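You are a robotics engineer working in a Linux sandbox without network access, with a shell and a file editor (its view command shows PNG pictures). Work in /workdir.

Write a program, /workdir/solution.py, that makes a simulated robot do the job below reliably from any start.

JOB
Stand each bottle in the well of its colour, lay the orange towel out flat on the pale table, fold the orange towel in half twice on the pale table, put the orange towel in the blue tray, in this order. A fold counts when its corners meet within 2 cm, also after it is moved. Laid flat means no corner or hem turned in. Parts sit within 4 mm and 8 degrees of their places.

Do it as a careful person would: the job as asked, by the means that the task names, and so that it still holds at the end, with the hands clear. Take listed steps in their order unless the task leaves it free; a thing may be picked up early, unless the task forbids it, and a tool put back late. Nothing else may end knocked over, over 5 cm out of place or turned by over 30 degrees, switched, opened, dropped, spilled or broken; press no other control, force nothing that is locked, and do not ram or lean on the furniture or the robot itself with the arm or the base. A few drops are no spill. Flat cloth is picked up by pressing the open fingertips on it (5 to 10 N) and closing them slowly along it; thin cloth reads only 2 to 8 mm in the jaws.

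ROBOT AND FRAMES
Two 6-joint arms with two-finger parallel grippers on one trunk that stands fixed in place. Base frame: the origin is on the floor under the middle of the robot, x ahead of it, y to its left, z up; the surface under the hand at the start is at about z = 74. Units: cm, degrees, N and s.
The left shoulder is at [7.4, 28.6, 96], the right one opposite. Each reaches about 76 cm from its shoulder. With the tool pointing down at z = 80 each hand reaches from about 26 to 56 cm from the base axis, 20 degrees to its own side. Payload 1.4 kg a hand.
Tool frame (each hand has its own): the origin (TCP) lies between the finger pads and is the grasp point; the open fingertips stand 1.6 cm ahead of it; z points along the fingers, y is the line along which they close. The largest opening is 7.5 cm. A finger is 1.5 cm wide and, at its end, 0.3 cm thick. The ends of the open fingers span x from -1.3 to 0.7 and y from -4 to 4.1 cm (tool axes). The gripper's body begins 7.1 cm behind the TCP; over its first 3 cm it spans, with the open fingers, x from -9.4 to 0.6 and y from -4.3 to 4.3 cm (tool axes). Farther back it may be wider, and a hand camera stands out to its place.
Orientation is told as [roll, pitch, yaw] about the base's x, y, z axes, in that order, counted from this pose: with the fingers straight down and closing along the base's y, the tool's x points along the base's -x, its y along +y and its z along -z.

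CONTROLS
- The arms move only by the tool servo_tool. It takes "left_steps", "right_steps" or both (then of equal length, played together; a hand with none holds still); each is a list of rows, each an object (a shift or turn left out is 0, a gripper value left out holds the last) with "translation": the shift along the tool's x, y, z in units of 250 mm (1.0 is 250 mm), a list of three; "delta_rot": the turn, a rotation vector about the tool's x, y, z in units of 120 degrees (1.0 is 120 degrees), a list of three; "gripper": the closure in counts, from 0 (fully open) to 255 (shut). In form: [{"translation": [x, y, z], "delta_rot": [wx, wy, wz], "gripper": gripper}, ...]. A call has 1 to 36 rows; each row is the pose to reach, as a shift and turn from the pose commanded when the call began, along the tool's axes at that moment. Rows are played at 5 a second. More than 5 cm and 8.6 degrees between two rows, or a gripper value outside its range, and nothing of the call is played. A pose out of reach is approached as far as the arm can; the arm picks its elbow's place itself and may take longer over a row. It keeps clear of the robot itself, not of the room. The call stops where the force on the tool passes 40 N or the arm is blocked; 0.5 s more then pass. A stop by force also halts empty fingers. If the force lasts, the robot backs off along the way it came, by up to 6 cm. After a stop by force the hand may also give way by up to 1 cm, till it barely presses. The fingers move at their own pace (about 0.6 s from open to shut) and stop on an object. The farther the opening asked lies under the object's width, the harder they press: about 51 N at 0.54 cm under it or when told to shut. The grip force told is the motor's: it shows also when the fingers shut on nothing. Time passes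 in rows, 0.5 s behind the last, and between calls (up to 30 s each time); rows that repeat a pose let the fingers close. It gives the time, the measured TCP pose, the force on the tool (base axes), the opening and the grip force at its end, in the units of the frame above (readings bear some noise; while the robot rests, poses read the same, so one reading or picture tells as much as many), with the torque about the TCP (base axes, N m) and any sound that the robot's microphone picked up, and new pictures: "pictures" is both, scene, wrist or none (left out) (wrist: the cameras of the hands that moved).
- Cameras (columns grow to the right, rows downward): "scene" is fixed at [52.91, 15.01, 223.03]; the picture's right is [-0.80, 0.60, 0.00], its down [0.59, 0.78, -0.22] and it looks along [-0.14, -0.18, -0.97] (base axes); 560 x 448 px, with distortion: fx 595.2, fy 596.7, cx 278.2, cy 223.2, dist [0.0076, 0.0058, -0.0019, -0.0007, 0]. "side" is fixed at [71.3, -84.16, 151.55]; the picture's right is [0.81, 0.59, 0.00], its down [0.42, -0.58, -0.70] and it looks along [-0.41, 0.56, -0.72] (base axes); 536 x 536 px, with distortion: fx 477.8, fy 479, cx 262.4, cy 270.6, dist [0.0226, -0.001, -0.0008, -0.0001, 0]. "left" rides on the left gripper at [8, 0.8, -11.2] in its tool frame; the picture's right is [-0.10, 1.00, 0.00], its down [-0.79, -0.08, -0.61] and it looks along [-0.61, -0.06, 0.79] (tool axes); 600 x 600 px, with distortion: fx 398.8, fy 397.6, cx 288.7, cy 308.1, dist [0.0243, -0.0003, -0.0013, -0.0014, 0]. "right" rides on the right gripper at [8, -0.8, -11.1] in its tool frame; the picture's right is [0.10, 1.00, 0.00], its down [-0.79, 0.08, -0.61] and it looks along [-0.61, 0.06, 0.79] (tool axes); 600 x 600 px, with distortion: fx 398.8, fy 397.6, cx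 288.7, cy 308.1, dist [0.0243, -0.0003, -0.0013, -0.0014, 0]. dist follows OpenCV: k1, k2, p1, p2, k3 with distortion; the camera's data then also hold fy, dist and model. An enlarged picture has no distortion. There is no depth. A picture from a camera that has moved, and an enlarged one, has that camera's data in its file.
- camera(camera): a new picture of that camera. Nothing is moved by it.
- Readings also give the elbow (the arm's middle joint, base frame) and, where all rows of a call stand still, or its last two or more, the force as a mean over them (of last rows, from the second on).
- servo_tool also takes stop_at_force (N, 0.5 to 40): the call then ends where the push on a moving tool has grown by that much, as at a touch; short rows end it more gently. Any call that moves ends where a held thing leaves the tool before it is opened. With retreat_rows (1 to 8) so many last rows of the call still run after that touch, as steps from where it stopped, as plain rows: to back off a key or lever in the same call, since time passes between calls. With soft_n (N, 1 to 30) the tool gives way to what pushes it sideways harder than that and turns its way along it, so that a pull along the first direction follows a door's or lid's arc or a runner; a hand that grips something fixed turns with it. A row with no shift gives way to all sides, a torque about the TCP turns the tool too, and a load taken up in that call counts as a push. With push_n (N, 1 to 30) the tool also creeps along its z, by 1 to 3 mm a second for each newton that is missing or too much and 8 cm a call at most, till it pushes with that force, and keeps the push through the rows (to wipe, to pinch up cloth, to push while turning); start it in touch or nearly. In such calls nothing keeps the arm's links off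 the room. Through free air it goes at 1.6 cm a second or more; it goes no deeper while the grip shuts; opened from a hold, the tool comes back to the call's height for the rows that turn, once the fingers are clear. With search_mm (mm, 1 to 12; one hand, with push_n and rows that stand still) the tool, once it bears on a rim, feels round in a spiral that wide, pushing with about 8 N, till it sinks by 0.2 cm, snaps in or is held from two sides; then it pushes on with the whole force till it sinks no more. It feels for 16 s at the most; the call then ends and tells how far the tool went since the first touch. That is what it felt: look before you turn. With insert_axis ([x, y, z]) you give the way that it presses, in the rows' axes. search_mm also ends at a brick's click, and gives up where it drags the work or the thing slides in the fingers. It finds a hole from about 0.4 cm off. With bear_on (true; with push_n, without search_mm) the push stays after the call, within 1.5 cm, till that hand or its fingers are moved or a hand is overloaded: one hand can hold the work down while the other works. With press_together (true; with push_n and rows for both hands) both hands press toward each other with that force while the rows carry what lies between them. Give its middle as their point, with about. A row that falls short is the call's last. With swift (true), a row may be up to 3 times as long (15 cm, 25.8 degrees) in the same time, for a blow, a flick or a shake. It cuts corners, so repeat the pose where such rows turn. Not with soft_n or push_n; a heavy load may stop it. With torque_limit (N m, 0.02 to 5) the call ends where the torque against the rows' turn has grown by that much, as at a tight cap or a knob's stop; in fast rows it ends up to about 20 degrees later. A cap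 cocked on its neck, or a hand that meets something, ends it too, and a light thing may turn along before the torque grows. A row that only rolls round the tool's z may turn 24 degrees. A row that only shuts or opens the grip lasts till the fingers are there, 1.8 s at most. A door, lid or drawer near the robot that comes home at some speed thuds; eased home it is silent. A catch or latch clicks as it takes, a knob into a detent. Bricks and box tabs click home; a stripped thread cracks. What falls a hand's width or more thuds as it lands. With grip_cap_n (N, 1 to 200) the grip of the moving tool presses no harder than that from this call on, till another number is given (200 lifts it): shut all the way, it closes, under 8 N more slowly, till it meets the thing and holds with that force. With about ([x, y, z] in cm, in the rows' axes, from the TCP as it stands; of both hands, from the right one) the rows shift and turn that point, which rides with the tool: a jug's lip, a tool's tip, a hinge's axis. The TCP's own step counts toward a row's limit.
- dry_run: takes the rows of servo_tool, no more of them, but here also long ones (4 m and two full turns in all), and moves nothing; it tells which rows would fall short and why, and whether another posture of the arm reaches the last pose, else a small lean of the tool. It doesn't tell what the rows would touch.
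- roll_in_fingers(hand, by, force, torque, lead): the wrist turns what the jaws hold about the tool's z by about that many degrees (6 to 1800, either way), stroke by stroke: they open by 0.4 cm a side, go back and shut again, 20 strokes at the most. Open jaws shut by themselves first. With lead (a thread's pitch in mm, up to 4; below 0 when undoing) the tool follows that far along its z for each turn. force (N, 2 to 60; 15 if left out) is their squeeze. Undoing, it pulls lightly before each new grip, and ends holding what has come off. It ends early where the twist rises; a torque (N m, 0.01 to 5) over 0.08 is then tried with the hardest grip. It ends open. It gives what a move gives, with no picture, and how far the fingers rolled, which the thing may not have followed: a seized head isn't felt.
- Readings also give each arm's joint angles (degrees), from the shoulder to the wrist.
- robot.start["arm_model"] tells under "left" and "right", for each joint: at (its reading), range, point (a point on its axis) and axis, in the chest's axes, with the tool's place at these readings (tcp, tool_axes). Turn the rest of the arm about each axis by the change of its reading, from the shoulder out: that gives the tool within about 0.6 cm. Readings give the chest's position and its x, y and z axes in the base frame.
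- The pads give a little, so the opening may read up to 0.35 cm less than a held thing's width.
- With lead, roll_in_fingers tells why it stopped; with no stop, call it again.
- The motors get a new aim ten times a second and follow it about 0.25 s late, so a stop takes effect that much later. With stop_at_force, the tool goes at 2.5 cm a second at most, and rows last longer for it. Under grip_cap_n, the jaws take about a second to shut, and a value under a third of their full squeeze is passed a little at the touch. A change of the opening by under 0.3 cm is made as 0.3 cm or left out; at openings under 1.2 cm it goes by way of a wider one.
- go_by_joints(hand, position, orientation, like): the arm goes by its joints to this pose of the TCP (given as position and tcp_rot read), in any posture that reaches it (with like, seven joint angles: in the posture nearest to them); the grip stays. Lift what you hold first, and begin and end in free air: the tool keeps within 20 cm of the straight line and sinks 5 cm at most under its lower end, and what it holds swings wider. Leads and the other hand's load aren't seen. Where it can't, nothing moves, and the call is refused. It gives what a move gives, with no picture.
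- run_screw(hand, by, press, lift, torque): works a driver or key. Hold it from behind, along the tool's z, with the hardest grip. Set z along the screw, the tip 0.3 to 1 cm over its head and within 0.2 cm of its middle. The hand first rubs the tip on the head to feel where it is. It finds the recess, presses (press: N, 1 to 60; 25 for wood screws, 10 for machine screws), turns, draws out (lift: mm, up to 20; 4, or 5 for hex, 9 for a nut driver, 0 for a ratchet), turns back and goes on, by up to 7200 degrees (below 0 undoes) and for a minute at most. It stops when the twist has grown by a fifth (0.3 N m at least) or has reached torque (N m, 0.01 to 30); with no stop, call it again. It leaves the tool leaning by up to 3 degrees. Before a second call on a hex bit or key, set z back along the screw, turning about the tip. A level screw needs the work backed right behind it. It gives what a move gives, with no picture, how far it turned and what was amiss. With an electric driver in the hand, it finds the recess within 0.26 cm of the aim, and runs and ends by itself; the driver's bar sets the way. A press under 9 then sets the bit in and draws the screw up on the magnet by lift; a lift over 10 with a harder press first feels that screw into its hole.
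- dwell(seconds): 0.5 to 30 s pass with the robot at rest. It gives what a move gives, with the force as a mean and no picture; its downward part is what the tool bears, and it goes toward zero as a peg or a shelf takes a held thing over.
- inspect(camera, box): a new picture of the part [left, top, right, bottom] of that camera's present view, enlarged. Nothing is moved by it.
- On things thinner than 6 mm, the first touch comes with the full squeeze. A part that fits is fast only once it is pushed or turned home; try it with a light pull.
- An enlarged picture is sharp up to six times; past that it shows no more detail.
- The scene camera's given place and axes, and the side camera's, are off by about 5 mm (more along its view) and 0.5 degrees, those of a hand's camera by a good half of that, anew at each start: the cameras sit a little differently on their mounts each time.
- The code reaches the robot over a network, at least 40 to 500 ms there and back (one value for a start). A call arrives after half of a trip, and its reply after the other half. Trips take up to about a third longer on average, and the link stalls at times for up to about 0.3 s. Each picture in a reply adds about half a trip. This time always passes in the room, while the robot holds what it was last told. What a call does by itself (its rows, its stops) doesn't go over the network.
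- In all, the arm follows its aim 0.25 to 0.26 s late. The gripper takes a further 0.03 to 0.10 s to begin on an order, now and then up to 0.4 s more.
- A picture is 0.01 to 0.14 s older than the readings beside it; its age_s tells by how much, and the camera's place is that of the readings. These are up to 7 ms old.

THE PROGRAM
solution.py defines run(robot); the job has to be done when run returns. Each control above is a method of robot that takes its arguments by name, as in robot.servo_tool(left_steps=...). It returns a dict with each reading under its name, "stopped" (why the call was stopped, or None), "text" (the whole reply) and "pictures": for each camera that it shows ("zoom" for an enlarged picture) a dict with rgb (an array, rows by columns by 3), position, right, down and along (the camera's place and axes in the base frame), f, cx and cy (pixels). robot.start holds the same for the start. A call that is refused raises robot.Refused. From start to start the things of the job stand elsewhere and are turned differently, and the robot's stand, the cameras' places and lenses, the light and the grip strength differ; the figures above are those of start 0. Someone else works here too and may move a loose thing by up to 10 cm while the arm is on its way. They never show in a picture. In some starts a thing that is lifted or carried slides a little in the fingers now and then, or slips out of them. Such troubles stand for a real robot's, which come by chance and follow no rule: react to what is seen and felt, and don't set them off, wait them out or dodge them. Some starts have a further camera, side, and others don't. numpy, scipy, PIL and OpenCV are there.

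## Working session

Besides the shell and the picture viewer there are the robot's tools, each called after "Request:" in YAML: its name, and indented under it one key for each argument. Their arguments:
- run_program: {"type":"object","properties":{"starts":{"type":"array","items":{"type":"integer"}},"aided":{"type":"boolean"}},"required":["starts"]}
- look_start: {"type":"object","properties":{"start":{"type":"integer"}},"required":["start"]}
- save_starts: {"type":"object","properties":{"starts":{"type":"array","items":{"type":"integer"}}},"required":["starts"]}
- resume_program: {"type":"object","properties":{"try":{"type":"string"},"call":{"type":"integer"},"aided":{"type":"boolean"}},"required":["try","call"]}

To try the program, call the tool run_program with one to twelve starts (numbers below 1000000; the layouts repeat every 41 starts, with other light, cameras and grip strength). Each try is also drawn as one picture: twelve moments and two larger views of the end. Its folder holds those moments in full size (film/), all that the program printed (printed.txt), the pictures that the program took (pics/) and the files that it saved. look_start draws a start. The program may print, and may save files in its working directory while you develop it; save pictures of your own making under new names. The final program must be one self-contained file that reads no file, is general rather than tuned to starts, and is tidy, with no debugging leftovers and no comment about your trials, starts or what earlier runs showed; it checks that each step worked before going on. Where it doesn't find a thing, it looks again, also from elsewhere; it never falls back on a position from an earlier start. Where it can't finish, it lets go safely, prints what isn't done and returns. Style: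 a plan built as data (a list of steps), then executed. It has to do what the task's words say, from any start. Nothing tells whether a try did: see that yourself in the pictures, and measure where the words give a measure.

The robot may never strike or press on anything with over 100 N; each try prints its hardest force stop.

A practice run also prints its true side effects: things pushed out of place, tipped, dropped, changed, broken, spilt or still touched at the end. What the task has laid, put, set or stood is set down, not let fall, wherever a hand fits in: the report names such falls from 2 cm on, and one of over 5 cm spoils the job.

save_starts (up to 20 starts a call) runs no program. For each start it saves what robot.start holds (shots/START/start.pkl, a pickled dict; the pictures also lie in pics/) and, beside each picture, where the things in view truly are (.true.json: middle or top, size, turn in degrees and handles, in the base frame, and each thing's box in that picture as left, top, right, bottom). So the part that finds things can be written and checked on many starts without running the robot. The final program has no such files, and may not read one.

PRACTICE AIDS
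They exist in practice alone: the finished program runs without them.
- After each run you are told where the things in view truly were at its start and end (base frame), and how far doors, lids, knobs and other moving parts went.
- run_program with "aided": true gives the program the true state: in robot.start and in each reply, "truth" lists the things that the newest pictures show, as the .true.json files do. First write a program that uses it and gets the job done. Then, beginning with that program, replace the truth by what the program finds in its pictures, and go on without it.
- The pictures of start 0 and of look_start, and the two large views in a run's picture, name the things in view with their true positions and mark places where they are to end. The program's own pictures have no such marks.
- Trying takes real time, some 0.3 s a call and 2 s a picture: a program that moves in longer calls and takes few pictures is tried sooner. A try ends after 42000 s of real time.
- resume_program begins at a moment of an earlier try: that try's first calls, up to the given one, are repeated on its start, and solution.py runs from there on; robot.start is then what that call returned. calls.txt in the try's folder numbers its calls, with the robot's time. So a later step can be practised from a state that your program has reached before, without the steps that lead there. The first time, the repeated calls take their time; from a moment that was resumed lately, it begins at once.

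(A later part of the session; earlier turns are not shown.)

```bash
cd /workdir && cat > /tmp/e5.py <<'EOF'
import sys; sys.path.insert(0,'/workdir/dev')
from ed import *
sub('p2_reach','''FOLDED_BACK = (-6, -55, 135, -60, 0, 0)
RESTING = {"left": [FOLDED_BACK] + [(facing, -3, 103, 70, 0, 0) for facing in (-60, -85)],
           "right": [(facing, -3, 103, 70, 0, 0) for facing in (-50, -90, -115)] + [FOLDED_BACK]}''','''RESTING = {"left": [(-6, -55, 135, -60, 0, 0)] + [(facing, -3, 103, 70, 0, 0) for facing in (-60, -85)],
           "right": [(facing, -3, 103, 70, 0, 0) for facing in (-50, -90, -115)]}''')
sub('p4_see','''    if scores.max() < 1.0:''','''    dbg("holder score", scores.max())  #dbg
    if scores.max() < 1.0:''')
EOF
python3 /tmp/e5.py && python3 dev/build.py all && cat > /tmp/t.py <<'EOF'
import sys,pickle,glob,re,os; sys.path.insert(0,'/workdir/dev')
from v import views
from sol import *
import sol
np.set_printoptions(precision=2,suppress=True,linewidth=200)
last={}
sol.dbg=lambda *a: last.__setitem__(a[0],a[1:])
for d in sorted(glob.glob('/workdir/runs/085*')):
    run=os.path.basename(d);log=open(d+'/log.txt').read()
    ns={int(m) for m in re.findall(r'\[(\d+) \d+s\] holder fit',log)};o=[]
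    for v in views(run):
        if v.name=='scene' and v.n in ns:
            try:
                h=find_holder(v);e=norm((h.pose.p-v.truth['white bottle holder']['centre'])[:2]);o.append('%.2f/%.1f'%(last['holder score'][0],e))
            except Trouble as t: o.append('%.2f FAIL'%last['holder score'][0])
    print(run,*o)
EOF
python3 /tmp/t.py; python3 dev/t1.py 085 55 67 70 69 | cut -c1-1500
```

```text
2873 lines
085_start41 3.12/1.6 2.10/1.6 1.79/1.5 1.88/1.5
085_start55 3.07/1.3 1.57/1.3
085_start58 3.28/1.0 1.81/1.0
085_start59 2.87/0.7 2.63/0.7 2.53/0.7 1.91/0.7
085_start61 3.38/1.9 2.35/1.8 1.70/1.8
085_start64 3.45/1.0 2.05/1.1
085_start65 3.21/1.4 1.96/1.3
085_start66 3.47/0.4 2.15/0.5
085_start67 3.31/1.1 2.68/1.1 1.80/1.0
085_start68 3.61/0.4 2.55/0.4 2.65/0.4 2.34/0.4 1.73/0.4
085_start69 3.27/0.5 2.11/0.5
085_start70 3.59/1.5 2.81/1.6 1.93/1.5
085_start55 b b b b b ROOM@157[111] FLAT@176[123] L45 S24 shake FLAT@288[164] L49 S24 shake FLAT@390[203] draw_ F1@436[221] gap0.92 F2@477[239] gap1.6 FLAT@514[257] !the hanging towel's end cannot b FLAT@621[299] L46 S18 L44 S23 shake FLAT@801[367] !the towel's corners are out of r FLAT@807[372] slide FLAT@833[383] draw_ F1@878[401] gap0.78 F2@918[419] gap1.71 FETCH@955[437] PUT@977[449] ROOM@1013[468] FLAT@1034[481] L30 !stopped in row 20 (left hand): t FLAT@1145[523] L35 L51 !no tip of the towel is in reach FLAT@1287[579] END 1303 

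085_start67 b b b b !stopped in row 3 (left hand): th b b ROOM@263[179] FLAT@281[191] !the hanging towel's end cannot b FLAT@350[219] L42 L51 S26 shake FLAT@529[285] draw_ F1@575[303] gap1.67 F2@610[321] gap1.67 FETCH@645[339] PUT@666[351] BACK@700[370] END 719 

085_start69 b b b b b FLAT@264[185] L42 L50 S23 shake FLAT@441[252] !the left hand missed the hanging FLAT@559[300] L40 L51 S25 shake FLAT@742[367] draw_ F1@787[385] gap0.42 F2@825[403] gap0.75 FETCH@857[421] PUT@881[433] BACK@916[452] END 937 

085_start70 b b !the blue bottle does not go into b b b b ROOM@253[190] FLAT@275[203] L50 S25 shake FLAT@380[244] draw_ F1@424[262] gap0.64 F2@461[280] gap0.69 FETCH@492[298] PUT@514[310] BACK@546[329] END 566 
```

```bash
cd /workdir && python3 dev/u1.py 085 | cut -c1-170; for s in 55 67 70; do echo == $s; grep -v "  mv \|carry\|confirm" runs/085_start$s/log.txt | grep -n "MEASURED\|TOP \|layers\|left lying\|IN TRAY\|STEP\|TOWEL area" | tail -$([ $s = 55 ] && echo 58 || echo 26) | cut -c1-170; done
```

```text
085/41 [] 365 [48.1 -8.7] lean 0.12 0.08 drag -0.07 -0.25 jaw [0.86, 1.15] 
        L[ 0.0 -0.5][ 0.0  0.0] 0.5 R[-0.9  0.5][ 0.0  0.0] 1.0  -> L[ 0.7 -0.6][ 0.7 -0.6] 0.9 R[-0.3  1.0][-0.3  1.0] 1.0 
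085/55 [] 449 [ 49.0 -13.8] lean 0.21 0.1 drag 0.44 0.46 jaw [0.86, 1.13] 
        L[-0.1 -0.7][ 0.0  0.0] 0.7 R[ 0.3  0.2][ 0.3  0.2] 0.4  -> L[ 1.4 -0.5][ 1.4 -0.5] 1.5 R[ 0.6  0.8][ 0.6  0.8] 1.1 
085/58 [] 324 [47.6 -8.0] lean 0.11 0.11 drag -0.15 -0.04 jaw [0.88, 1.12] 
        L[ 0.8 -1.1][ 0.0  0.0] 1.4 R[-0.8  0.7][ 0.0  0.0] 1.1  -> L[ 1.1 -1.0][ 1.1 -1.0] 1.5 R[ 0.7  1.1][ 0.7  1.1] 1.3 
085/61 [] 450 [ 48.7 -15.4] lean 0.21 0.11 drag 0.61 0.2 jaw [1.2, 1.67] 
        L[-0.1  0.3][-0.1  0.3] 0.3 R[-0.1 -0.7][ 0.0  0.0] 0.7  -> L[ 1.4  1.0][ 1.4  1.0] 1.7 R[-0.6 -0.5][ 0.0  0.0] 0.8 
085/64 [] 292 [ 52.9 -19.2] lean 0.51 0.19 drag 1.88 0.29 jaw [1.35, 1.35] 
        L[ 0.6 -0.2][ 1.7 -0.1] 1.7 R[ 0.4 -0.2][ 1.2 -0.3] 1.2  -> L[ 0.7 -0.1][ 2.0 -0.4] 2.0 R[ 0.3  0.0][ 1.0  0.1] 1.0 
085/65 [] 266 [ 51.1 -17.9] lean 0.51 0.09 drag 1.83 -0.07 jaw [1.22, 1.38] 
        L[ 0.4 -0.1][ 0.4 -0.1] 0.4 R[-0.1 -0.2][ 0.0  0.0] 0.2  -> L[ 0.0  1.2][ 0.0  1.2] 1.2 R[ 0.0  0.0][ 0.0  0.0] 0.0 
085/66 [] 323 [49.1 -7.7] lean 0.11 0.09 drag 0.15 0.09 jaw [1.35, 1.39] 
        L[ 0.1  0.0][ 0.1  0.0] 0.1 R[-0.3  0.2][ 0.8 -0.2] 1.2  -> L[-0.2  0.4][-0.2  0.4] 0.4 R[-0.4 -0.2][ 0.0  0.0] 0.4 
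085/67 [] 351 [ 48.1 -15.7] lean 0.28 0.12 drag 0.93 -0.18 jaw [1.51, 1.15] 
        L[-0.8  0.7][ 0.0  0.0] 1.1 R[-0.5  0.9][-0.5  0.9] 1.0  -> L[-2.5  0.7][ 0.0  0.0] 2.6 R[ 0.7  1.4][ 0.7  1.4] 1.5 
085/68 [] 397 [49.1 -7.6] lean 0.18 0.03 drag 0.51 -0.26 jaw [1.33, 1.22] 
        L[ 0.0 -0.2][ 0.0  0.0] 0.2 R[ 0.4 -0.0][ 0.4 -0.0] 0.4  -> L[ 0.6 -0.3][ 1.3 -0.3] 1.3 R[ 1.7  0.3][ 1.7  0.3] 1.7 
085/69 [] 433 [48.9 -8.8] lean 0.09 0. drag 0.15 -0.5 jaw [1.3, 1.33] 
        L[ 0.1 -0.3][ 0.0  0.0] 0.3 R[-0.2 -0.1][ 0.0  0.0] 0.2  -> L[ 0.5 -0.6][ 0.0  0.0] 0.8 R[ 0.9  0.9][ 0.9  0.9] 1.3 
085/70 [] 310 [48.0 -9.8] lean 0.1 -0. drag 0.23 -0.2 jaw [1.44, 1.48] 
        L[-0.0 -0.3][ 0.0  0.0] 0.3 R[-0.3  0.3][-0.0  0.3] 0.4  -> L[ 0.1 -0.2][ 0.0  0.0] 0.2 R[-0.3 -0.0][ 0.0  0.0] 0.3 
== 55
119:[203 390s] STEP lay the towel out flat 3
124:[221 436s] TOWEL area 1342.94 at [ 46.75 -15.63] -3.05 sides [28.83 45.23 29.32 45.03] ragged 0.79 flaws [1.3, 0.4, 0.4, 0.5]
126:[221 436s] TOP 1.0 [0.09 0.25] [0.08 0.2 ] [0.1  0.06] [0.07 0.26] 1 inf
127:[221 436s] STEP fold the towel in half 1
131:[229 456s] layers [0.55, 0.39] [array([ 4.31, -2.66,  0.8 ]), array([4.15, 2.41, 0.64])]
134:[239 477s] MEASURED 1 [ 0.14 -0.91] [-0.03  0.08] 0.92
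135:[239 477s] TOWEL area 681.5 at [ 43.86 -16.26] -1.31 sides [29.73 21.89 29.32 22.33] ragged 0.54 flaws [0.7, 0.4, 0.4, 0.4]
137:[239 477s] TOP 0.96 [0.12 0.76] [0.23 0.22] [0.09 0.33] [0.06 0.16] 2 0.92
138:[239 477s] STEP fold the towel in half again 1
142:[247 497s] layers [0.97, 0.66] [array([ 4.3 , -2.61,  1.37]), array([4.26, 2.56, 1.2 ])]
145:[257 514s] MEASURED 2 [ 0.14 -0.91] [-0.03  0.08] [-1.34 -0.31] [-0.16 -0.27] 1.6
146:[257 514s] TOWEL area 356.65 at [ 49.24 -16.26] -1.56 sides [29.83 11.02 29.12 11.81] ragged 0.66 flaws [2.5, 0.4, 1.1, 0.2]
148:[257 514s] TOP 0.86 [2.28 0.24] [0.36 0.26] [0.07 0.24] [0.06 0.39] 4 1.6
149:[257 514s] STEP lay the towel out flat 4
181:[299 621s] TOWEL area 237.94 at [ 53.4  -12.88] -25.45 sides [15.7  12.05 14.65 14.42] ragged 2.36 flaws [4.9, 3.2, 13.9, 13.0, 12.8, 30.3, 0.1, 24.0, 8.6]
183:[299 621s] TOP 0.22 [0.42 1.04] [0.25 0.31] [8.95 4.67] [7.55 0.32] 1 inf
184:[299 621s] STEP lay the towel out flat 5
212:[367 801s] TOWEL area 758.77 at [ 54.47 -22.06] 12.96 sides [27.94 23.97 29.46 26.63] ragged 0.91 flaws [2.2, 1.5, 0.5, 0.0]
214:[367 801s] TOP 0.62 [ 7.12 -0.01] [6.05 0.29] [0.02 0.04] [0.47 0.19] 1 inf
215:[367 801s] STEP lay the towel out flat 6
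219:[372 807s] TOWEL area 758.72 at [ 54.48 -22.06] 12.96 sides [27.94 23.97 29.45 26.63] ragged 0.9 flaws [2.2, 1.6, 0.5, 0.0]
221:[372 807s] TOP 0.62 [ 7.21 -0.  ] [5.97 0.29] [0.02 0.03] [0.47 0.19] 1 inf
222:[372 807s] STEP lay the towel out flat 7
225:[383 833s] TOWEL area 761.43 at [ 44.54 -15.52] 5.29 sides [29.   24.56 29.48 26.09] ragged 1.13 flaws [0.3, 0.8, 0.2, 0.3]
227:[383 833s] TOP 0.96 [0.27 1.69] [0.02 0.05] [0.11 0.07] [0.05 0.16] 1 inf
228:[383 833s] STEP lay the towel out flat 8
233:[401 878s] TOWEL area 1349.85 at [ 46.28 -13.81] 0.19 sides [29.06 45.27 29.63 45.5 ] ragged 0.5 flaws [0.9, 0.2, 0.0, 0.5]
235:[401 878s] TOP 1.0 [0.04 0.04] [0.04 0.06] [0.07 0.07] [0.16 0.23] 1 inf
236:[401 878s] STEP fold the towel in half 2
240:[409 898s] layers [0.39, 0.62] [array([ 4.26, -2.62,  0.79]), array([4.26, 2.75, 0.66])]
243:[419 918s] MEASURED 1 [-0.18 -0.65] [ 0.74 -0.23] 0.78
244:[419 918s] TOWEL area 677.25 at [ 42.98 -15.05] 1.32 sides [29.59 22.62 29.8  21.91] ragged 0.55 flaws [0.2, 0.2, 0.0, 0.6]
246:[419 918s] TOP 0.96 [0.38 0.52] [0.2  0.19] [0.25 0.44] [0.1  0.13] 2 0.78
247:[419 918s] STEP fold the towel in half again 2
251:[427 938s] layers [0.97, 0.66] [array([ 4.43, -2.64,  1.45]), array([4.07, 2.57, 1.19])]
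254:[437 955s] MEASURED 2 [-0.18 -0.65] [ 0.74 -0.23] [-1.58 -0.66] [ 0.56 -0.36] 1.71
255:[437 955s] TOWEL area 355.58 at [ 48.3  -14.94] 1.13 sides [29.67 11.43 29.61 11.41] ragged 0.91 flaws [4.2, 1.6, 0.2, 0.1]
257:[437 955s] TOP 0.83 [1.9 0.6] [1.01 0.22] [0.1  0.35] [0.1  0.73] 4 1.71
258:[437 955s] STEP bring the tray up to the towel 1
268:[449 977s] TOWEL area 355.27 at [ 48.34 -15.  ] 1.3 sides [29.68 11.43 29.42 11.56] ragged 0.83 flaws [2.7, 1.6, 0.2, 0.1]
270:[449 977s] TOP 0.83 [1.91 0.59] [1.02 0.21] [0.12 0.35] [0.1  0.73] 4 1.71
272:[449 977s] STEP put the towel in the tray 1
275:[457 997s] layers [0.86, 1.09] [array([0.06, 0.02, 1.19]), array([0.11, 0.2 , 0.99])]
276:[458 997s] left lying 1 0.0
277:[459 997s] left lying -1 0.0
279:[468 1013s] TOWEL area 346.04 at [ 27.95 -18.57] 2.41 sides [28.82 11.61 28.8  10.93] ragged 1.53 flaws [2.7, 1.0, 43.7, 25.2, 1.4]
281:[468 1013s] TOP 0.84 [2.05 1.42] [1.2  0.22] [0.24 0.1 ] [0.21 0.5 ] 4 1.71
282:[468 1013s] IN TRAY 1.0 [-14.19  -3.51   0.  ] [15.59  8.97  0.  ]
283:[468 1013s] STEP make room for the towel 2
290:[481 1034s] TOWEL area 363.36 at [ 34.59 -44.6 ] -9.57 sides [11.5  29.3  11.96 28.81] ragged 0.74 flaws [0.7, 1.3, 0.3, 1.0]
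292:[481 1034s] TOP 0.82 [0.26 1.35] [0.51 0.36] [0.2  1.83] [0.17 0.42] 4 1.71
294:[481 1034s] STEP lay the towel out flat 9
319:[523 1145s] TOWEL area 252.87 at [35.13 -6.91] 33.68 sides [10.67 13.4  18.87 17.18] ragged 2.62 flaws [27.7, 17.4, 9.9, 5.9, 19.6, 2.7, 13.1, 13.8]
321:[523 1145s] TOP 0.41 [2.83 3.52] [2.4  7.04] [0.06 0.5 ] [-0.88  5.68] 1 inf
322:[523 1145s] STEP lay the towel out flat 10
347:[579 1287s] TOWEL area 474.34 at [ 43.02 -13.42] -28.37 sides [ 5.25 47.71  9.9  41.91] ragged 8.36 flaws [13.4, 1.8, 2.4, 39.9, 0.6, 5.5]
349:[579 1287s] TOP 0.9 [0.88 0.27] [0.34 0.4 ] [0.09 0.15] [0.17 0.81] 1 inf
350:[579 1287s] STEP lay the towel out flat 11
== 67
167:[285 529s] STEP lay the towel out flat 3
172:[303 575s] TOWEL area 1341.57 at [ 47.11 -14.41] -2.43 sides [28.53 45.18 29.47 44.88] ragged 0.77 flaws [1.0, 0.5, 2.8, 0.8]
174:[303 575s] TOP 0.99 [0.33 0.23] [0.07 0.15] [0.09 0.09] [0.12 0.28] 1 inf
175:[303 575s] STEP fold the towel in half 1
179:[311 591s] layers [0.54, 0.65] [array([ 3.94, -2.75,  0.65]), array([4.25, 2.7 , 0.5 ])]
182:[321 610s] MEASURED 1 [ 0.58 -1.57] [-0.27  0.67] 1.67
183:[321 610s] TOWEL area 687.35 at [ 44.31 -15.8 ] -2.94 sides [29.32 22.05 29.23 22.46] ragged 1.25 flaws [1.0, 1.0, 4.7, 0.4]
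185:[321 610s] TOP 0.95 [0.05 1.42] [0.47 0.16] [0.13 0.44] [0.12 0.2 ] 2 1.67
186:[321 610s] STEP fold the towel in half again 1
190:[329 629s] layers [0.47, 0.5] [array([ 4.48, -2.57,  1.37]), array([4.66, 2.86, 1.42])]
193:[339 645s] MEASURED 2 [ 0.58 -1.57] [-0.27  0.67] [-0.38 -0.25] [-0.61  0.01] 1.67
194:[339 645s] TOWEL area 371.55 at [ 48.91 -15.5 ] -3.02 sides [29.74 11.09 29.98 10.87] ragged 1.1 flaws [9.0, 1.6, 5.1, 0.2]
196:[339 645s] TOP 0.85 [1.17 0.87] [0.97 0.8 ] [0.08 0.18] [0.18 1.14] 4 1.67
197:[339 645s] STEP bring the tray up to the towel 1
207:[351 666s] TOWEL area 370.83 at [ 49.15 -15.72] -3.51 sides [29.76 11.07 29.16 11.69] ragged 1.09 flaws [9.9, 1.3, 4.4, 0.0]
209:[351 666s] TOP 0.84 [1.18 0.89] [0.92 0.79] [0.07 0.3 ] [0.19 1.21] 4 1.67
211:[351 666s] STEP put the towel in the tray 1
214:[359 684s] layers [1.44, 0.86] [array([ 0.43, -0.12,  1.41]), array([0.1 , 0.06, 1.6 ])]
215:[360 684s] left lying 1 0.0
216:[361 684s] left lying -1 0.0
218:[370 700s] TOWEL area 352.71 at [ 29.84 -21.37] -2.88 sides [28.75 11.44 28.49 11.56] ragged 1.01 flaws [7.1, 3.6, 4.8, 1.3]
220:[370 700s] TOP 0.9 [0.99 0.16] [0.49 0.32] [0.21 0.22] [0.26 0.81] 4 1.67
221:[370 700s] IN TRAY 1.0 [-14.65  -3.48   0.  ] [15.32  9.29  0.  ]
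222:[370 700s] STEP put the tray back 1
228:[382 719s] TOWEL area 363.12 at [ 35.08 -43.24] -23.41 sides [12.14 29.09 11.72 28.51] ragged 0.98 flaws [0.8, 4.7, 0.2, 30.1, 45.5]
230:[382 719s] TOP 0.87 [0.24 0.95] [0.72 0.37] [-0.04  1.39] [0.17 0.39] 4 1.67
== 70
139:[244 380s] STEP lay the towel out flat 2
144:[262 424s] TOWEL area 1332.22 at [ 46.05 -12.38] -0.4 sides [28.43 44.64 29.09 45.47] ragged 0.67 flaws [1.0, 2.3, 0.2, 0.6]
146:[262 424s] TOP 0.99 [0.02 0.05] [0.21 0.19] [0.5  0.14] [0.1  0.12] 1 inf
147:[262 424s] STEP fold the towel in half 1
151:[270 442s] layers [0.41, 0.39] [array([ 4.3 , -2.64,  0.75]), array([4.22, 2.78, 0.64])]
154:[280 461s] MEASURED 1 [-0.33 -0.55] [-0.35  0.06] 0.64
155:[280 461s] TOWEL area 680.39 at [ 42.55 -11.31] 0.72 sides [29.68 22.58 29.1  22.4 ] ragged 0.56 flaws [0.1, 1.2, 0.1, 0.7]
157:[280 461s] TOP 0.95 [0.53 0.46] [0.61 0.07] [0.16 0.12] [0.13 0.04] 2 0.64
158:[280 461s] STEP fold the towel in half again 1
162:[288 478s] layers [0.47, 0.53] [array([ 4.41, -2.74,  1.57]), array([4.43, 2.49, 1.14])]
165:[298 492s] MEASURED 2 [-0.33 -0.55] [-0.35  0.06] [-0.45 -0.52] [ 0.09 -0.05] 0.69
166:[298 492s] TOWEL area 352.36 at [ 47.84 -11.31] 0.09 sides [29.57 11.15 29.31 11.4 ] ragged 0.69 flaws [0.3, 0.5, 0.1, 0.4]
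168:[298 492s] TOP 0.9 [0.75 0.46] [0.25 0.13] [0.29 0.16] [0.22 0.23] 4 0.69
169:[298 492s] STEP bring the tray up to the towel 1
179:[310 514s] TOWEL area 351.36 at [ 47.86 -11.31] -0.06 sides [29.58 11.16 29.33 11.41] ragged 0.67 flaws [0.5, 0.5, 0.2, 0.1]
181:[310 514s] TOP 0.9 [0.71 0.46] [0.25 0.15] [0.25 0.15] [0.21 0.19] 4 0.69
183:[310 514s] STEP put the towel in the tray 1
186:[318 531s] layers [1.32, 1.41] [array([ 0.01, -0.19,  1.14]), array([-0.05,  0.17,  0.98])]
187:[319 531s] left lying 1 0.0
188:[320 531s] left lying -1 0.0
190:[329 546s] TOWEL area 351.65 at [ 27.42 -15.13] 2.51 sides [28.7  11.52 28.71 11.61] ragged 0.92 flaws [0.8, 0.5, 0.7, 0.4]
192:[329 546s] TOP 0.89 [0.54 0.55] [0.25 0.1 ] [0.38 0.11] [0.38 0.26] 4 0.69
193:[329 546s] IN TRAY 1.0 [-14.4   -3.66   0.  ] [15.01  9.32  0.  ]
194:[329 546s] STEP put the tray back 1
200:[341 566s] TOWEL area 232.92 at [ 36.89 -36.48] 3.11 sides [10.04 24.24 11.04 28.05] ragged 4.98 flaws [32.1, 102.8, 68.6, 29.5, 2.5, 0.3, 46.5]
202:[341 566s] TOP 0.83 [0.15 0.21] [0.61 0.2 ] [8.91 0.66] [0.48 0.3 ] 4 0.69
```

```bash
cd /workdir && python3 dev/c2.py 4 420 085_start70:340,341 085_start67:351,360,361,370,382,321 085_start55:257,437,468,481; cat dev/u1.py
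```

```text
#!/usr/bin/env python3
# u1.py RUNNO...: one line per put attempt
import sys,os,glob,re,pickle,numpy as np
np.set_printoptions(precision=1,suppress=True,linewidth=220,floatmode='fixed',sign=' ')
def truths(d):
    out=[]
    with open(d+'/views.pkl','rb') as f:
        while True:
            try: v=pickle.load(f)
            except EOFError: break
            t=v['truth'].get('orange towel')
            if t and v['name']=='scene': out.append((v['n'],t))
    return out
def state(t,order=None):
    c,q=np.array(t['own_corners']),np.array(t['corners']);D=np.linalg.norm((c[:,None]-c)[...,:2],axis=-1)
    if np.sort(D[0])[1]>7 or np.sort(D[0])[2]<18: return 'mess',order
    ends=[np.argsort(D[0])[:2],np.argsort(D[0])[2:]];mid=q.mean(0)[:2];y=(c[ends[0]].mean(0)-c[ends[1]].mean(0))[:2];y/=np.linalg.norm(y);x=np.array([y[1],-y[0]])
    if (c.mean(0)[:2]-mid)@x<0: ends=ends[::-1];x,y=-x,-y
    if order is None: order=[e[np.argsort(c[e,2])] for e in ends]
    Q=np.c_[(q[:,:2]-mid)@x,(q[:,:2]-mid)@y];out=''
    k=[np.argmax(Q@[a,b]) for a,b in((1,1),(-1,1),(1,-1),(-1,-1))]
    y=(q[k[1]]-q[k[3]])[:2];y/=np.linalg.norm(y);x=np.array([y[1],-y[0]])
    for name,e,s,kk,ks in zip('LR',order,(1,-1),(k[0],k[2]),(k[1],k[3])):
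        P=np.vstack([c[e],q[kk]]);R=np.c_[(P-P[0])[:,:2]@x,s*(P-P[0])[:,:2]@y];g=np.linalg.norm(R[:,None]-R,axis=-1).max()
        out+='%s%s%s %.1f '%(name,R[1],R[2],g)
    return out,order
for d in sorted(sum((glob.glob(f'/workdir/runs/{r}*') for r in sys.argv[1:]),[])):
    L=open(d+'/log.txt').read().split('\n');T=truths(d)
    num=lambda l:int(l[1:l.index(' ')])
    var=[re.search(r"'aside': ([\d.]+)",l).group(1) for l in L if 'VARIANT' in l and 'aside' in l]
    steps=[i for i,l in enumerate(L) if 'STEP' in l]+[len(L)-1]
    for a,b in zip(steps,steps[1:]):
        if 'put the towel in' not in L[a]: continue
        seg=L[a:b];n0=num(L[a]);n1=max(num(l) for l in seg if l.startswith('['))
        lean=[re.findall(r'array\(\[ *([-\d.]+)',l) for l in seg if 'take corners' in l]
        dr=[l for l in seg if 'dragged' in l]
        if not dr: continue
        jaws=dr[0][dr[0].rindex('['):];drag=re.findall(r'array\(\[ *([-\d.]+)',dr[0])
        t0=[t for n,t in T if n<=n0][-1];t1=[t for n,t in T if n<=n1][-1]
        s0,o=state(t0);s1,_=state(t1,o)
        print(os.path.basename(d)[0:3]+'/'+d.split('start')[1],var,n0,np.array(t0['centre'])[:2],'lean',*lean[0],'drag',*drag,'jaw',jaws,'MISS' if any('TROUBLE' in l for l in seg) else '')
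        print('       ',s0,'->',s1)
```

View /workdir/viz/a.jpg

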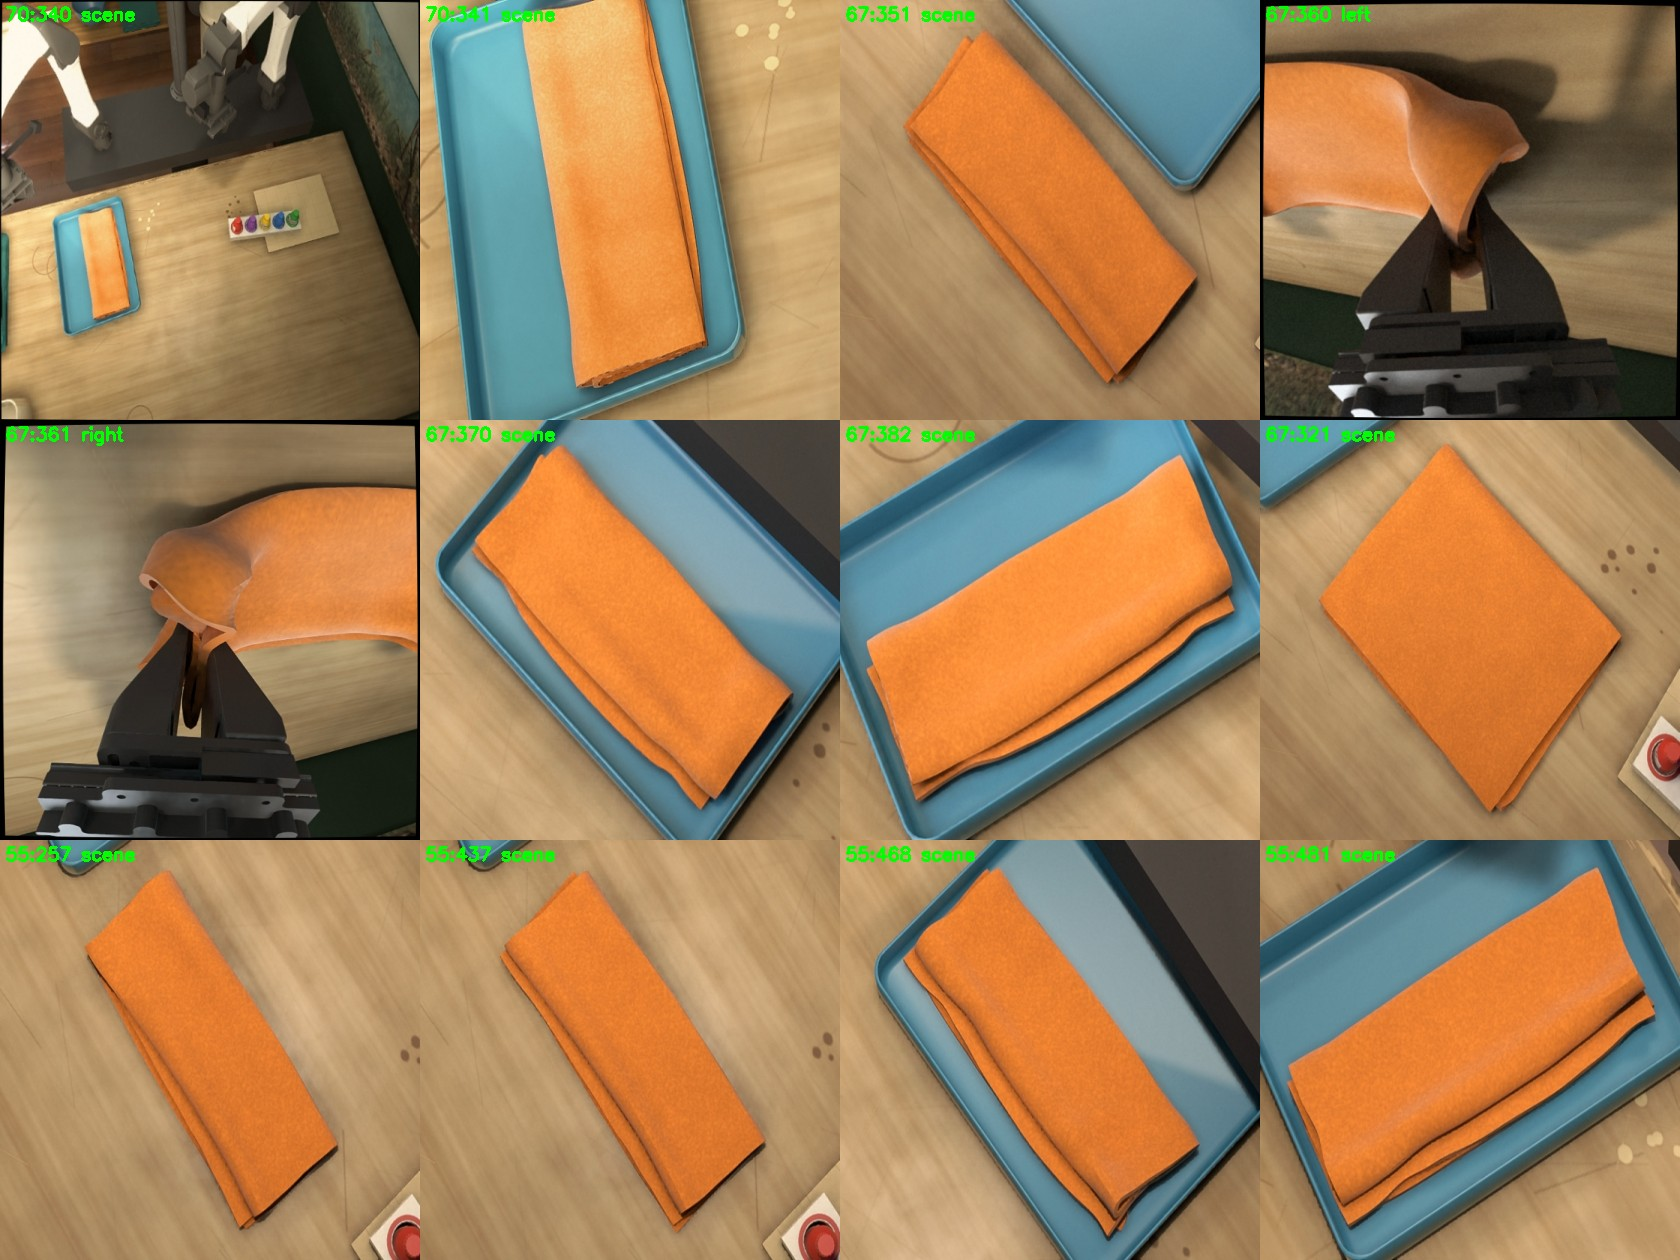

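```bash
cd /workdir && cat > dev/f1.py <<'EOF'
# f1.py RUNNO...: fold results, measured and true
import sys,os,glob,re,numpy as np
np.set_printoptions(precision=2,suppress=True,linewidth=220,floatmode='fixed',sign=' ')
F=lambda s:np.array([float(x) for x in re.findall(r'-?\d+\.?\d*',s)])
for r in sys.argv[1:]:
  rows={1:[],2:[]}
  for d in sorted(glob.glob(f'/workdir/runs/{r}*')):
    L=open(d+'/log.txt').read().split('\n');jaw=None
    for i,l in enumerate(L):
        b=l[l.find(']')+1:]
        if b.startswith(' layers'): jaw=F(b)[:2]
        if 'MEASURED' in l:
            m=F(b);k=int(m[0]);t=next(x for x in L[i:] if 'TRUE' in x);c=F(t[t.index('TRUE'):])[:12].reshape(4,3)
            tw=F(next(x for x in L[i:] if 'TOWEL area' in x).split('at')[1]);a=np.radians(tw[2]);x,y=np.array([np.cos(a),np.sin(a)]),np.array([-np.sin(a),np.cos(a)])
            o=np.argsort(-c[:,:2]@y);tr=[]
            for e,s in ((o[:2],1),(o[2:],-1)):
                e=e[np.argsort(c[e,2])];dd=(c[e[1]]-c[e[0]])[:2];tr+=[dd@x,s*dd@y]
            rows[k].append(np.r_[int(d.split('start')[1]),jaw,m[-5:-1],m[-1],tr])
  for k in rows:
    A=np.array(rows[k]);print(r,'fold',k,'start jawL jawR | Lx Ly Rx Ry gap | true Lx Ly Rx Ry');print(A if r==sys.argv[-1] else len(A));print('mean',A.mean(0)[1:],'\nsd  ',A.std(0)[1:])
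EOF
python3 dev/f1.py 081 082 085; python3 - <<'EOF'
import sys; sys.path.insert(0,'/workdir/dev')
from v import views
from sol import *
V={v.n:v for v in views('085_start70')}
for n in (340,341):
    v=V[n];t=tint(v);print(v.balance)
    for p in ([45,-36,76],[37,-36,76],[30,-36,76],[25,-37,76],[25,-39,76],[30,-20,74],[20,-20,74]):
        px=v.pixel(np.array(p,float)).round().astype(int)
        if (px>=0).all() and (px<v.rgb.shape[1::-1]).all(): x=t[px[1],px[0]];print(n,p,v.rgb[px[1],px[0]],bearing(x).round(),norm(x).round(2))
EOF
```

```text
081 fold 1 start jawL jawR | Lx Ly Rx Ry gap | true Lx Ly Rx Ry
16
mean [ 0.45  0.42  0.00 -0.79 -0.22 -0.09  1.03  0.15 -0.80 -0.38  0.09] 
sd   [ 0.10  0.09  0.61  0.35  0.74  0.40  0.51  0.75  0.41  0.71  0.52]
081 fold 2 start jawL jawR | Lx Ly Rx Ry gap | true Lx Ly Rx Ry
15
mean [ 0.58  0.69  0.07 -0.32  0.20 -0.52  1.47  0.37 -0.74 -0.28  0.28] 
sd   [ 0.15  0.17  0.68  0.48  1.14  0.42  0.58  0.36  0.39  0.31  0.47]
082 fold 1 start jawL jawR | Lx Ly Rx Ry gap | true Lx Ly Rx Ry
10
mean [ 0.43  0.46 -0.39 -0.02  0.02 -0.69  0.93 -0.36  0.07  0.06 -0.63] 
sd   [ 0.07  0.09  0.49  0.44  0.25  0.55  0.38  0.68  0.39  0.27  0.60]
082 fold 2 start jawL jawR | Lx Ly Rx Ry gap | true Lx Ly Rx Ry
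10
mean [ 0.72  0.79 -0.37 -0.02 -0.29 -0.36  1.26 -0.28  0.24 -0.05 -0.53] 
sd   [ 0.18  0.18  0.35  0.45  0.82  0.37  0.32  0.51  0.46  0.28  0.57]
085 fold 1 start jawL jawR | Lx Ly Rx Ry gap | true Lx Ly Rx Ry
[[41.00  0.42  0.42 -0.04 -0.54 -0.76  0.36  0.84  0.06 -0.51 -0.94  0.53]
 [55.00  0.55  0.39  0.14 -0.91 -0.03  0.08  0.92  0.31 -0.39 -0.30  0.11]
 [55.00  0.39  0.62 -0.18 -0.65  0.74 -0.23  0.78 -0.52 -0.69  0.50  0.01]
 [58.00  0.56  0.44  0.36 -1.10 -0.66  0.67  1.15  0.77 -1.12 -0.61  0.59]
 [61.00  0.59  0.40 -0.33  0.48  0.27 -0.49  0.58 -0.60  0.31  0.00 -0.30]
 [61.00  0.65  0.59  0.14  0.43  0.22 -0.92  0.95 -0.40  0.11  0.34 -1.09]
 [64.00  0.62  0.75  0.12 -0.37  0.13 -0.23  0.38  0.37 -0.43  0.31 -0.18]
 [65.00  0.61  0.42  0.24 -0.11  0.11 -0.56  0.57  0.19 -0.21  0.03 -0.50]
 [66.00  0.39  0.40 -0.07 -0.16 -0.27 -0.22  0.35  0.10 -0.10 -0.20 -0.00]
 [67.00  0.54  0.65  0.58 -1.57 -0.27  0.67  1.67  1.14 -0.74 -0.46  0.82]
 [68.00  0.41  0.67  0.15 -0.32  0.67 -0.24  0.72  0.13 -0.39  0.39 -0.13]
 [69.00  0.58  0.40  0.07 -0.42  0.04 -0.27  0.42 -0.09 -0.40 -0.31 -0.29]
 [70.00  0.41  0.39 -0.33 -0.55 -0.35  0.06  0.64 -0.10 -0.30 -0.20  0.30]]
mean [ 0.52  0.50  0.07 -0.45 -0.01 -0.10  0.77  0.11 -0.37 -0.11 -0.01] 
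sd   [ 0.09  0.13  0.25  0.54  0.43  0.45  0.35  0.47  0.35  0.41  0.49]
085 fold 2 start jawL jawR | Lx Ly Rx Ry gap | true Lx Ly Rx Ry
[[41.00  0.90  0.42 -1.11  0.33 -0.07 -0.53  1.37  0.06 -0.51 -0.84  0.53]
 [55.00  0.97  0.66 -1.34 -0.31 -0.16 -0.27  1.60  0.41 -0.39 -0.39  0.41]
 [55.00  0.97  0.66 -1.58 -0.66  0.56 -0.36  1.71 -0.11 -0.70  0.30  0.21]
 [58.00  0.96  0.60 -0.84 -0.58 -1.19 -0.00  1.30  0.76 -1.13 -0.83  0.67]
 [61.00  0.53  0.76 -1.73  2.48  0.36 -1.72  3.03 -0.59  0.31  0.00 -0.20]
 [61.00  0.82  0.82 -0.29  1.61  1.25 -1.40  1.88 -0.09  0.30 -0.08 -0.70]
 [64.00  0.55  0.50  1.53  0.06  0.87 -0.17  1.53  0.59 -0.13  0.31 -0.19]
 [65.00  0.74  0.93 -0.29  0.16 -0.19 -0.53  0.59  0.40 -0.11 -0.10 -0.20]
 [66.00  0.94  0.45 -0.62  0.19  0.58 -0.19  0.85  0.10 -0.00 -0.30  0.20]
 [67.00  0.47  0.50 -0.38 -0.25 -0.61  0.01  1.67  0.84 -0.66 -0.45  0.93]
 [68.00  0.64  0.43  0.27 -0.06  0.89 -1.01  1.35  0.02 -0.20  0.40 -0.04]
 [69.00  0.68  0.76 -0.65 -0.23 -0.11 -0.34  0.75  0.11 -0.30 -0.20 -0.10]
 [70.00  0.47  0.53 -0.45 -0.52  0.09 -0.05  0.69 -0.00 -0.30 -0.30  0.30]]
mean [ 0.74  0.62 -0.58  0.17  0.17 -0.50  1.41  0.19 -0.29 -0.19  0.14] 
sd   [ 0.19  0.16  0.82  0.87  0.64  0.52  0.62  0.38  0.38  0.38  0.42]
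[1.11 1.12 1.2 ]
340 [45, -36, 76] [248 162  78] 56.0 0.66
340 [37, -36, 76] [248 172  90] 57.0 0.57
340 [30, -36, 76] [245 193 117] 61.0 0.38
340 [25, -37, 76] [246 199 125] 63.0 0.35
340 [25, -39, 76] [248 199 123] 63.0 0.36
340 [30, -20, 74] [211 175 115] 62.0 0.28
340 [20, -20, 74] [217 179 121] 60.0 0.27
[1.11 1.12 1.2 ]
341 [45, -36, 76] [240 150  66] 57.0 0.74
341 [37, -36, 76] [242 160  79] 56.0 0.63
341 [30, -36, 76] [239 175  97] 59.0 0.47
341 [25, -37, 76] [242 187 112] 61.0 0.4
341 [25, -39, 76] [243 193 117] 62.0 0.37
341 [30, -20, 74] [200 160 102] 60.0 0.32
```

```bash
cd /workdir && python3 - <<'EOF'
import subprocess,re,numpy as np
rows=[]
for r in ('078','079','080','081','082','085'):
    o=subprocess.run(['python3','dev/f1.py',r],capture_output=True,text=True).stdout
    if 'fold 2' not in o: continue
    o=o[o.index('fold 2'):];o=o[o.index('[['):o.index(']]')]
    for l in o.split('\n'): rows.append([int(r)]+[float(x) for x in re.findall(r'-?\d+\.\d*',l)])
A=np.array(rows);np.set_printoptions(precision=2,suppress=True,linewidth=200)
base={82:((0.6,0.4),(0,4)),85:((0.35,0.3),(0,2.5))}
for s,(j,x) in enumerate(((2,4),(3,6))):
    out=[]
    for a in A:
        sh,un=base.get(int(a[0]),((0.5,0.4),(0,0)))
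        out.append((a[j],a[x]+sh[s]+un[s]*np.clip(a[j]-0.6,-.2,.35),a[0]))
    out=np.array(sorted(out));out=out[out[:,2]>=81]
    print('LR'[s],' '.join('%.2f:%+.1f'%(a,b) for a,b,_ in out));print(np.polyfit(out[:,0]-0.6,out[:,1],1))
EOF
cat > /tmp/t.py <<'EOF'
import sys,pickle,glob,json,os; sys.path.insert(0,'/workdir/dev')
from v import views
from sol import *
np.set_printoptions(precision=2,suppress=True,linewidth=200)
for d in sorted(glob.glob('/workdir/runs/08[15]*')):
    V=[v for v in views(os.path.basename(d)) if v.name=='scene' and v.n>30]
    v=next((v for v in V[::-1] if v.rgb.shape[0]==V[0].rgb.shape[0] and abs(v.K[0,0]-min(u.K[0,0] for u in V))<1),None)
    P=v.table_points();t=tint(v);on=(P[...,0]>20)&(P[...,0]<75)&(abs(P[...,1]+20)<45)
    o=coloured(v,'orange');w=on&~morph(o,cv2.MORPH_DILATE,12)&(abs(bearing(t)-62)<20)&(norm(t)>0.15)
    R=v.rgb[...,0];b=w&(R>228)
    print(os.path.basename(d)[4:],'wood R99',np.percentile(R[w],99.5),'n>228',b.sum(),np.percentile(norm(t)[b],[50,99]) if b.sum()>20 else '','towel R',np.percentile(R[o&on],[50,99]),'sat',np.percentile(norm(t)[o&on],[10,50]))
EOF
python3 /tmp/t.py
```

```text
L 0.44:+0.0 0.47:-0.1 0.47:-0.0 0.47:+0.5 0.47:+1.6 0.48:-0.0 0.48:+0.7 0.49:-0.1 0.49:+0.5 0.49:+0.9 0.51:-0.6 0.51:-0.0 0.52:+0.3 0.53:-1.4 0.53:+0.1 0.55:+0.4 0.55:+1.9 0.61:+1.2 0.61:+1.4 0.64:+0.6 0.65:-0.5 0.65:-0.5 0.68:-0.3 0.74:+0.1 0.75:+0.5 0.78:+0.6 0.78:+1.7 0.82:+0.1 0.83:+0.6 0.90:-0.8 0.90:+0.6 0.94:-0.3 0.96:-0.5 0.96:+0.5 0.97:-1.2 0.97:-1.0 0.97:-0.2 0.97:+0.6
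[-0.93  0.27]
R 0.42:-0.2 0.42:-0.1 0.43:+0.8 0.44:-0.9 0.44:+0.4 0.45:-0.8 0.45:+0.5 0.48:+1.1 0.50:-0.6 0.50:+0.5 0.50:+0.9 0.53:+0.2 0.59:-0.5 0.60:-0.9 0.65:-0.5 0.66:-0.5 0.66:+0.3 0.66:+1.0 0.69:+0.0 0.70:+0.3 0.75:+0.9 0.76:+0.6 0.76:+1.1 0.80:+0.6 0.80:+0.7 0.80:+1.9 0.82:+2.1 0.83:+0.5 0.84:+1.3 0.86:+1.7 0.86:+3.1 0.88:+0.7 0.90:+1.0 0.91:+2.4 0.93:+0.9 0.96:+2.2 0.97:+0.6 1.05:+0.4
[2.81 0.37]Traceback (most recent call last):
  File "/tmp/t.py", line 8, in <module>
    P=v.table_points();t=tint(v);on=(P[...,0]>20)&(P[...,0]<75)&(abs(P[...,1]+20)<45)
      ^^^^^^^^^^^^^^
AttributeError: 'NoneType' object has no attribute 'table_points'
```

```bash
cd /workdir && cat > /tmp/t.py <<'EOF'
import sys,pickle,glob,json,os; sys.path.insert(0,'/workdir/dev')
from v import views
from sol import *
np.set_printoptions(precision=2,suppress=True,linewidth=200)
for d in sorted(glob.glob('/workdir/runs/08[15]*')):
    V=[v for v in views(os.path.basename(d)) if v.name=='scene' and v.n>30]
    k=min(u.K[0,0] for u in V);v=[v for v in V if v.K[0,0]<1.1*k][-1]
    P=v.table_points();t=tint(v);on=(P[...,0]>20)&(P[...,0]<75)&(abs(P[...,1]+20)<45)
    o=coloured(v,'orange');w=on&~morph(o,cv2.MORPH_DILATE,12)&(abs(bearing(t)-62)<20)&(norm(t)>0.15)
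    R=v.rgb[...,0];b=w&(R>228)
    print(os.path.basename(d)[4:],'wood R99',np.percentile(R[w],99.5),'n>228',b.sum(),np.percentile(norm(t)[b],[50,99]) if b.sum()>20 else '','towel R',np.percentile(R[o&on],[50,99]),'sat',np.percentile(norm(t)[o&on],[10,50]))
EOF
python3 /tmp/t.py
```

```text
start0 wood R99 207.0 n>228 37 [0.25 0.26] towel R [192. 221.] sat [0.7  0.91]
start14 wood R99 189.0 n>228 0  towel R [197. 223.] sat [0.76 0.93]
start15 wood R99 183.0 n>228 0  towel R [212. 224.] sat [0.83 0.93]
start16 wood R99 219.0 n>228 60 [0.22 0.25] towel R [231. 248.] sat [0.67 0.85]
start17 wood R99 234.0 n>228 663 [0.25 0.28] towel R [249. 255.] sat [0.83 0.93]
start18 wood R99 186.0 n>228 0  towel R [201. 213.] sat [0.62 0.8 ]
start19 wood R99 231.0 n>228 528 [0.27 0.29] towel R [230. 251.] sat [0.64 0.76]
start20 wood R99 192.0 n>228 0  towel R [200. 226.] sat [0.76 0.93]
start21 wood R99 194.0 n>228 0  towel R [218. 229.] sat [0.8  0.91]
start22 wood R99 206.0 n>228 1  towel R [206. 237.] sat [0.8  0.93]
start23 wood R99 196.0 n>228 30 [0.24 0.25] towel R [201. 231.] sat [0.89 0.93]
start8 wood R99 220.0 n>228 64 [0.2  0.75] towel R [249. 255.] sat [0.58 0.8 ]
start41 wood R99 193.0 n>228 6  towel R [226. 240.] sat [0.73 0.83]
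start55 wood R99 214.0 n>228 7  towel R [220. 239.] sat [0.74 0.94]
start58 wood R99 242.0 n>228 3102 [0.28 0.32] towel R [222. 236.] sat [0.8  0.93]
start59 wood R99 228.0 n>228 138 [0.23 0.24] towel R [201. 233.] sat [0.57 0.75]
start61 wood R99 208.0 n>228 4  towel R [217. 226.] sat [0.79 0.92]
start64 wood R99 188.0 n>228 0  towel R [195. 208.] sat [0.76 0.92]
start65 wood R99 217.0 n>228 31 [0.23 1.15] towel R [242.   254.61] sat [0.78 0.9 ]
start66 wood R99 214.0 n>228 49 [0.24 0.27] towel R [208. 241.] sat [0.68 0.93]
start67 wood R99 215.0 n>228 0  towel R [253. 255.] sat [0.73 0.85]
start68 wood R99 233.52500000000146 n>228 437 [0.22 0.25] towel R [222. 255.] sat [0.58 0.9 ]
start69 wood R99 176.0 n>228 0  towel R [208. 220.] sat [0.78 0.91]
start70 wood R99 246.0 n>228 3401 [0.27 0.31] towel R [247. 252.] sat [0.48 0.67]
```

```bash
cd /workdir && cp dev/sol.py dev/sol_old.py && cat > /tmp/e6.py <<'EOF'
import sys; sys.path.insert(0,'/workdir/dev')
from ed import *
fn('p4_see','coloured','''def coloured(view, colour, strength=1.0):
    hue, tolerance, least = HUES[colour]
    # Where strong light overexposes the towel, it pales and turns yellowish.
    tints, glare = tint(view), np.clip((view.rgb[..., 0] - 225.0) / 15, 0, 1) * (colour == "orange")
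    return ((abs(wrapped(bearing(tints) - hue - 10 * glare)) < tolerance)
            & (norm(tints) > strength * least - 0.18 * glare))
''')
sub('p8_towel','(0.8, 0.5), 0.15, 0.5, (0, 0))','(0.85, 0.5), 0.3, 0.5, (0, 0))')
sub('p8_towel','(0.35, 0.3), 0.2, 0.3, (0, 2.5))','(0.25, 0.35), 0.15, 0.3, (-1, 2.5))')
sub('p8_towel','''# A pinch that is thicker than the layers has rolled them up, and they unroll by a multiple of that.''','''# A pinch that is thicker than the layers has rolled them up, and they unroll by a multiple of that:
# forward or back, as the hand leans.''')
EOF
python3 /tmp/e6.py && python3 dev/build.py all && cat > /tmp/t.py <<'EOF'
import sys,pickle,glob,json,os; sys.path.insert(0,'/workdir/dev')
from v import views
from sol import *
import sol_old
np.set_printoptions(precision=2,suppress=True,linewidth=200)
bad=[]
for d in sorted(glob.glob('/workdir/runs/08[15]*')):
    o=[]
    for v in views(os.path.basename(d)):
        if v.n<25 or (v.rgb[...,0]>226).mean()<0.002: continue
        a,b=sol_old.coloured(v,'orange'),coloured(v,'orange')
        new=morph(b,cv2.MORPH_OPEN,2)&~morph(a,cv2.MORPH_DILATE,2)
        if new.sum()>150: o.append('%d%s:%d'%(v.n,v.name[0],new.sum()));bad.append((new.sum(),d[-2:],v,new))
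    if o: print(os.path.basename(d),*o[:14])
bad.sort(key=lambda b:-b[0]);ims=[];cnt={}
for n,s,v,new in bad:
    cnt[s]=cnt.get(s,0)+1
    if cnt[s]>3 or len(ims)>=15: continue
    im=v.rgb.copy();im[morph(new,cv2.MORPH_GRADIENT,1)]=(0,0,255);ims.append(cv2.putText(cv2.resize(im,(300,300)),'%s:%d'%(s,v.n),(5,20),0,0.6,(0,255,0),2))
while len(ims)%5: ims.append(0*ims[0])
cv2.imwrite('/workdir/viz/a.jpg',np.vstack([np.hstack(ims[i:i+5]) for i in range(0,len(ims),5)])[...,::-1],[1,90])
EOF
python3 /tmp/t.py
```

```text
2874 lines
081_start0 110l:488 117l:209 126l:195 187l:316 279r:456 296l:218 417r:176 571r:244
081_start14 561l:431 615l:921
081_start15 362l:825 363r:643 380l:1310 381r:1752
081_start16 271l:3440 289l:936
081_start17 117l:259 207l:256 279l:4561 297l:750 316l:5584 345l:272 420l:5282 439l:477 469l:962 657l:1326
081_start18 150l:175 266l:203 292l:220 324l:246 494l:1534 512l:1402 542l:1087 560l:463
081_start19 291l:278
081_start20 42l:181 178l:181
081_start21 147l:188 395l:2716 413l:816 460l:1217 602l:4767 620l:1405 650l:379
081_start22 41l:340 128l:166 323l:2296 341l:1162 367r:540 539r:166 541r:300 554r:204 567r:211 662l:829
081_start23 66l:160
081_start8 32l:348 34l:637 41l:219 48l:199 57l:294 105l:347 118l:201 125l:195 210r:572 263l:15608 270s:1499 281l:708 311l:569 312r:287
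085_start41 302l:191 339r:4927 368l:350 369r:563 374l:755
085_start55 225r:4089 243r:9468 405r:10456 423r:12652 459r:879
085_start58 43l:190 103l:951 129l:165 279l:3223 280r:1795 297l:7597 333l:193 334r:396
085_start59 840r:506
085_start61 33l:392 150l:153 155l:158 269r:5927 286l:4159 405l:2361 424r:6684 453l:1775 454r:452 459l:3789 460r:1000
085_start64 211l:813 229l:363 295l:179 302l:421
085_start65 212l:3462 276l:1537
085_start66 163s:152 278l:436
085_start67 191s:256 306l:7699 324l:4741 325r:8115 360l:2773
085_start68 335r:270 353r:9667 371r:745
085_start70 40l:232 141l:613 248r:2728 265l:1281 266r:3887 283l:950 313l:1208 314r:189 319l:1016 320r:470 341s:12105
```

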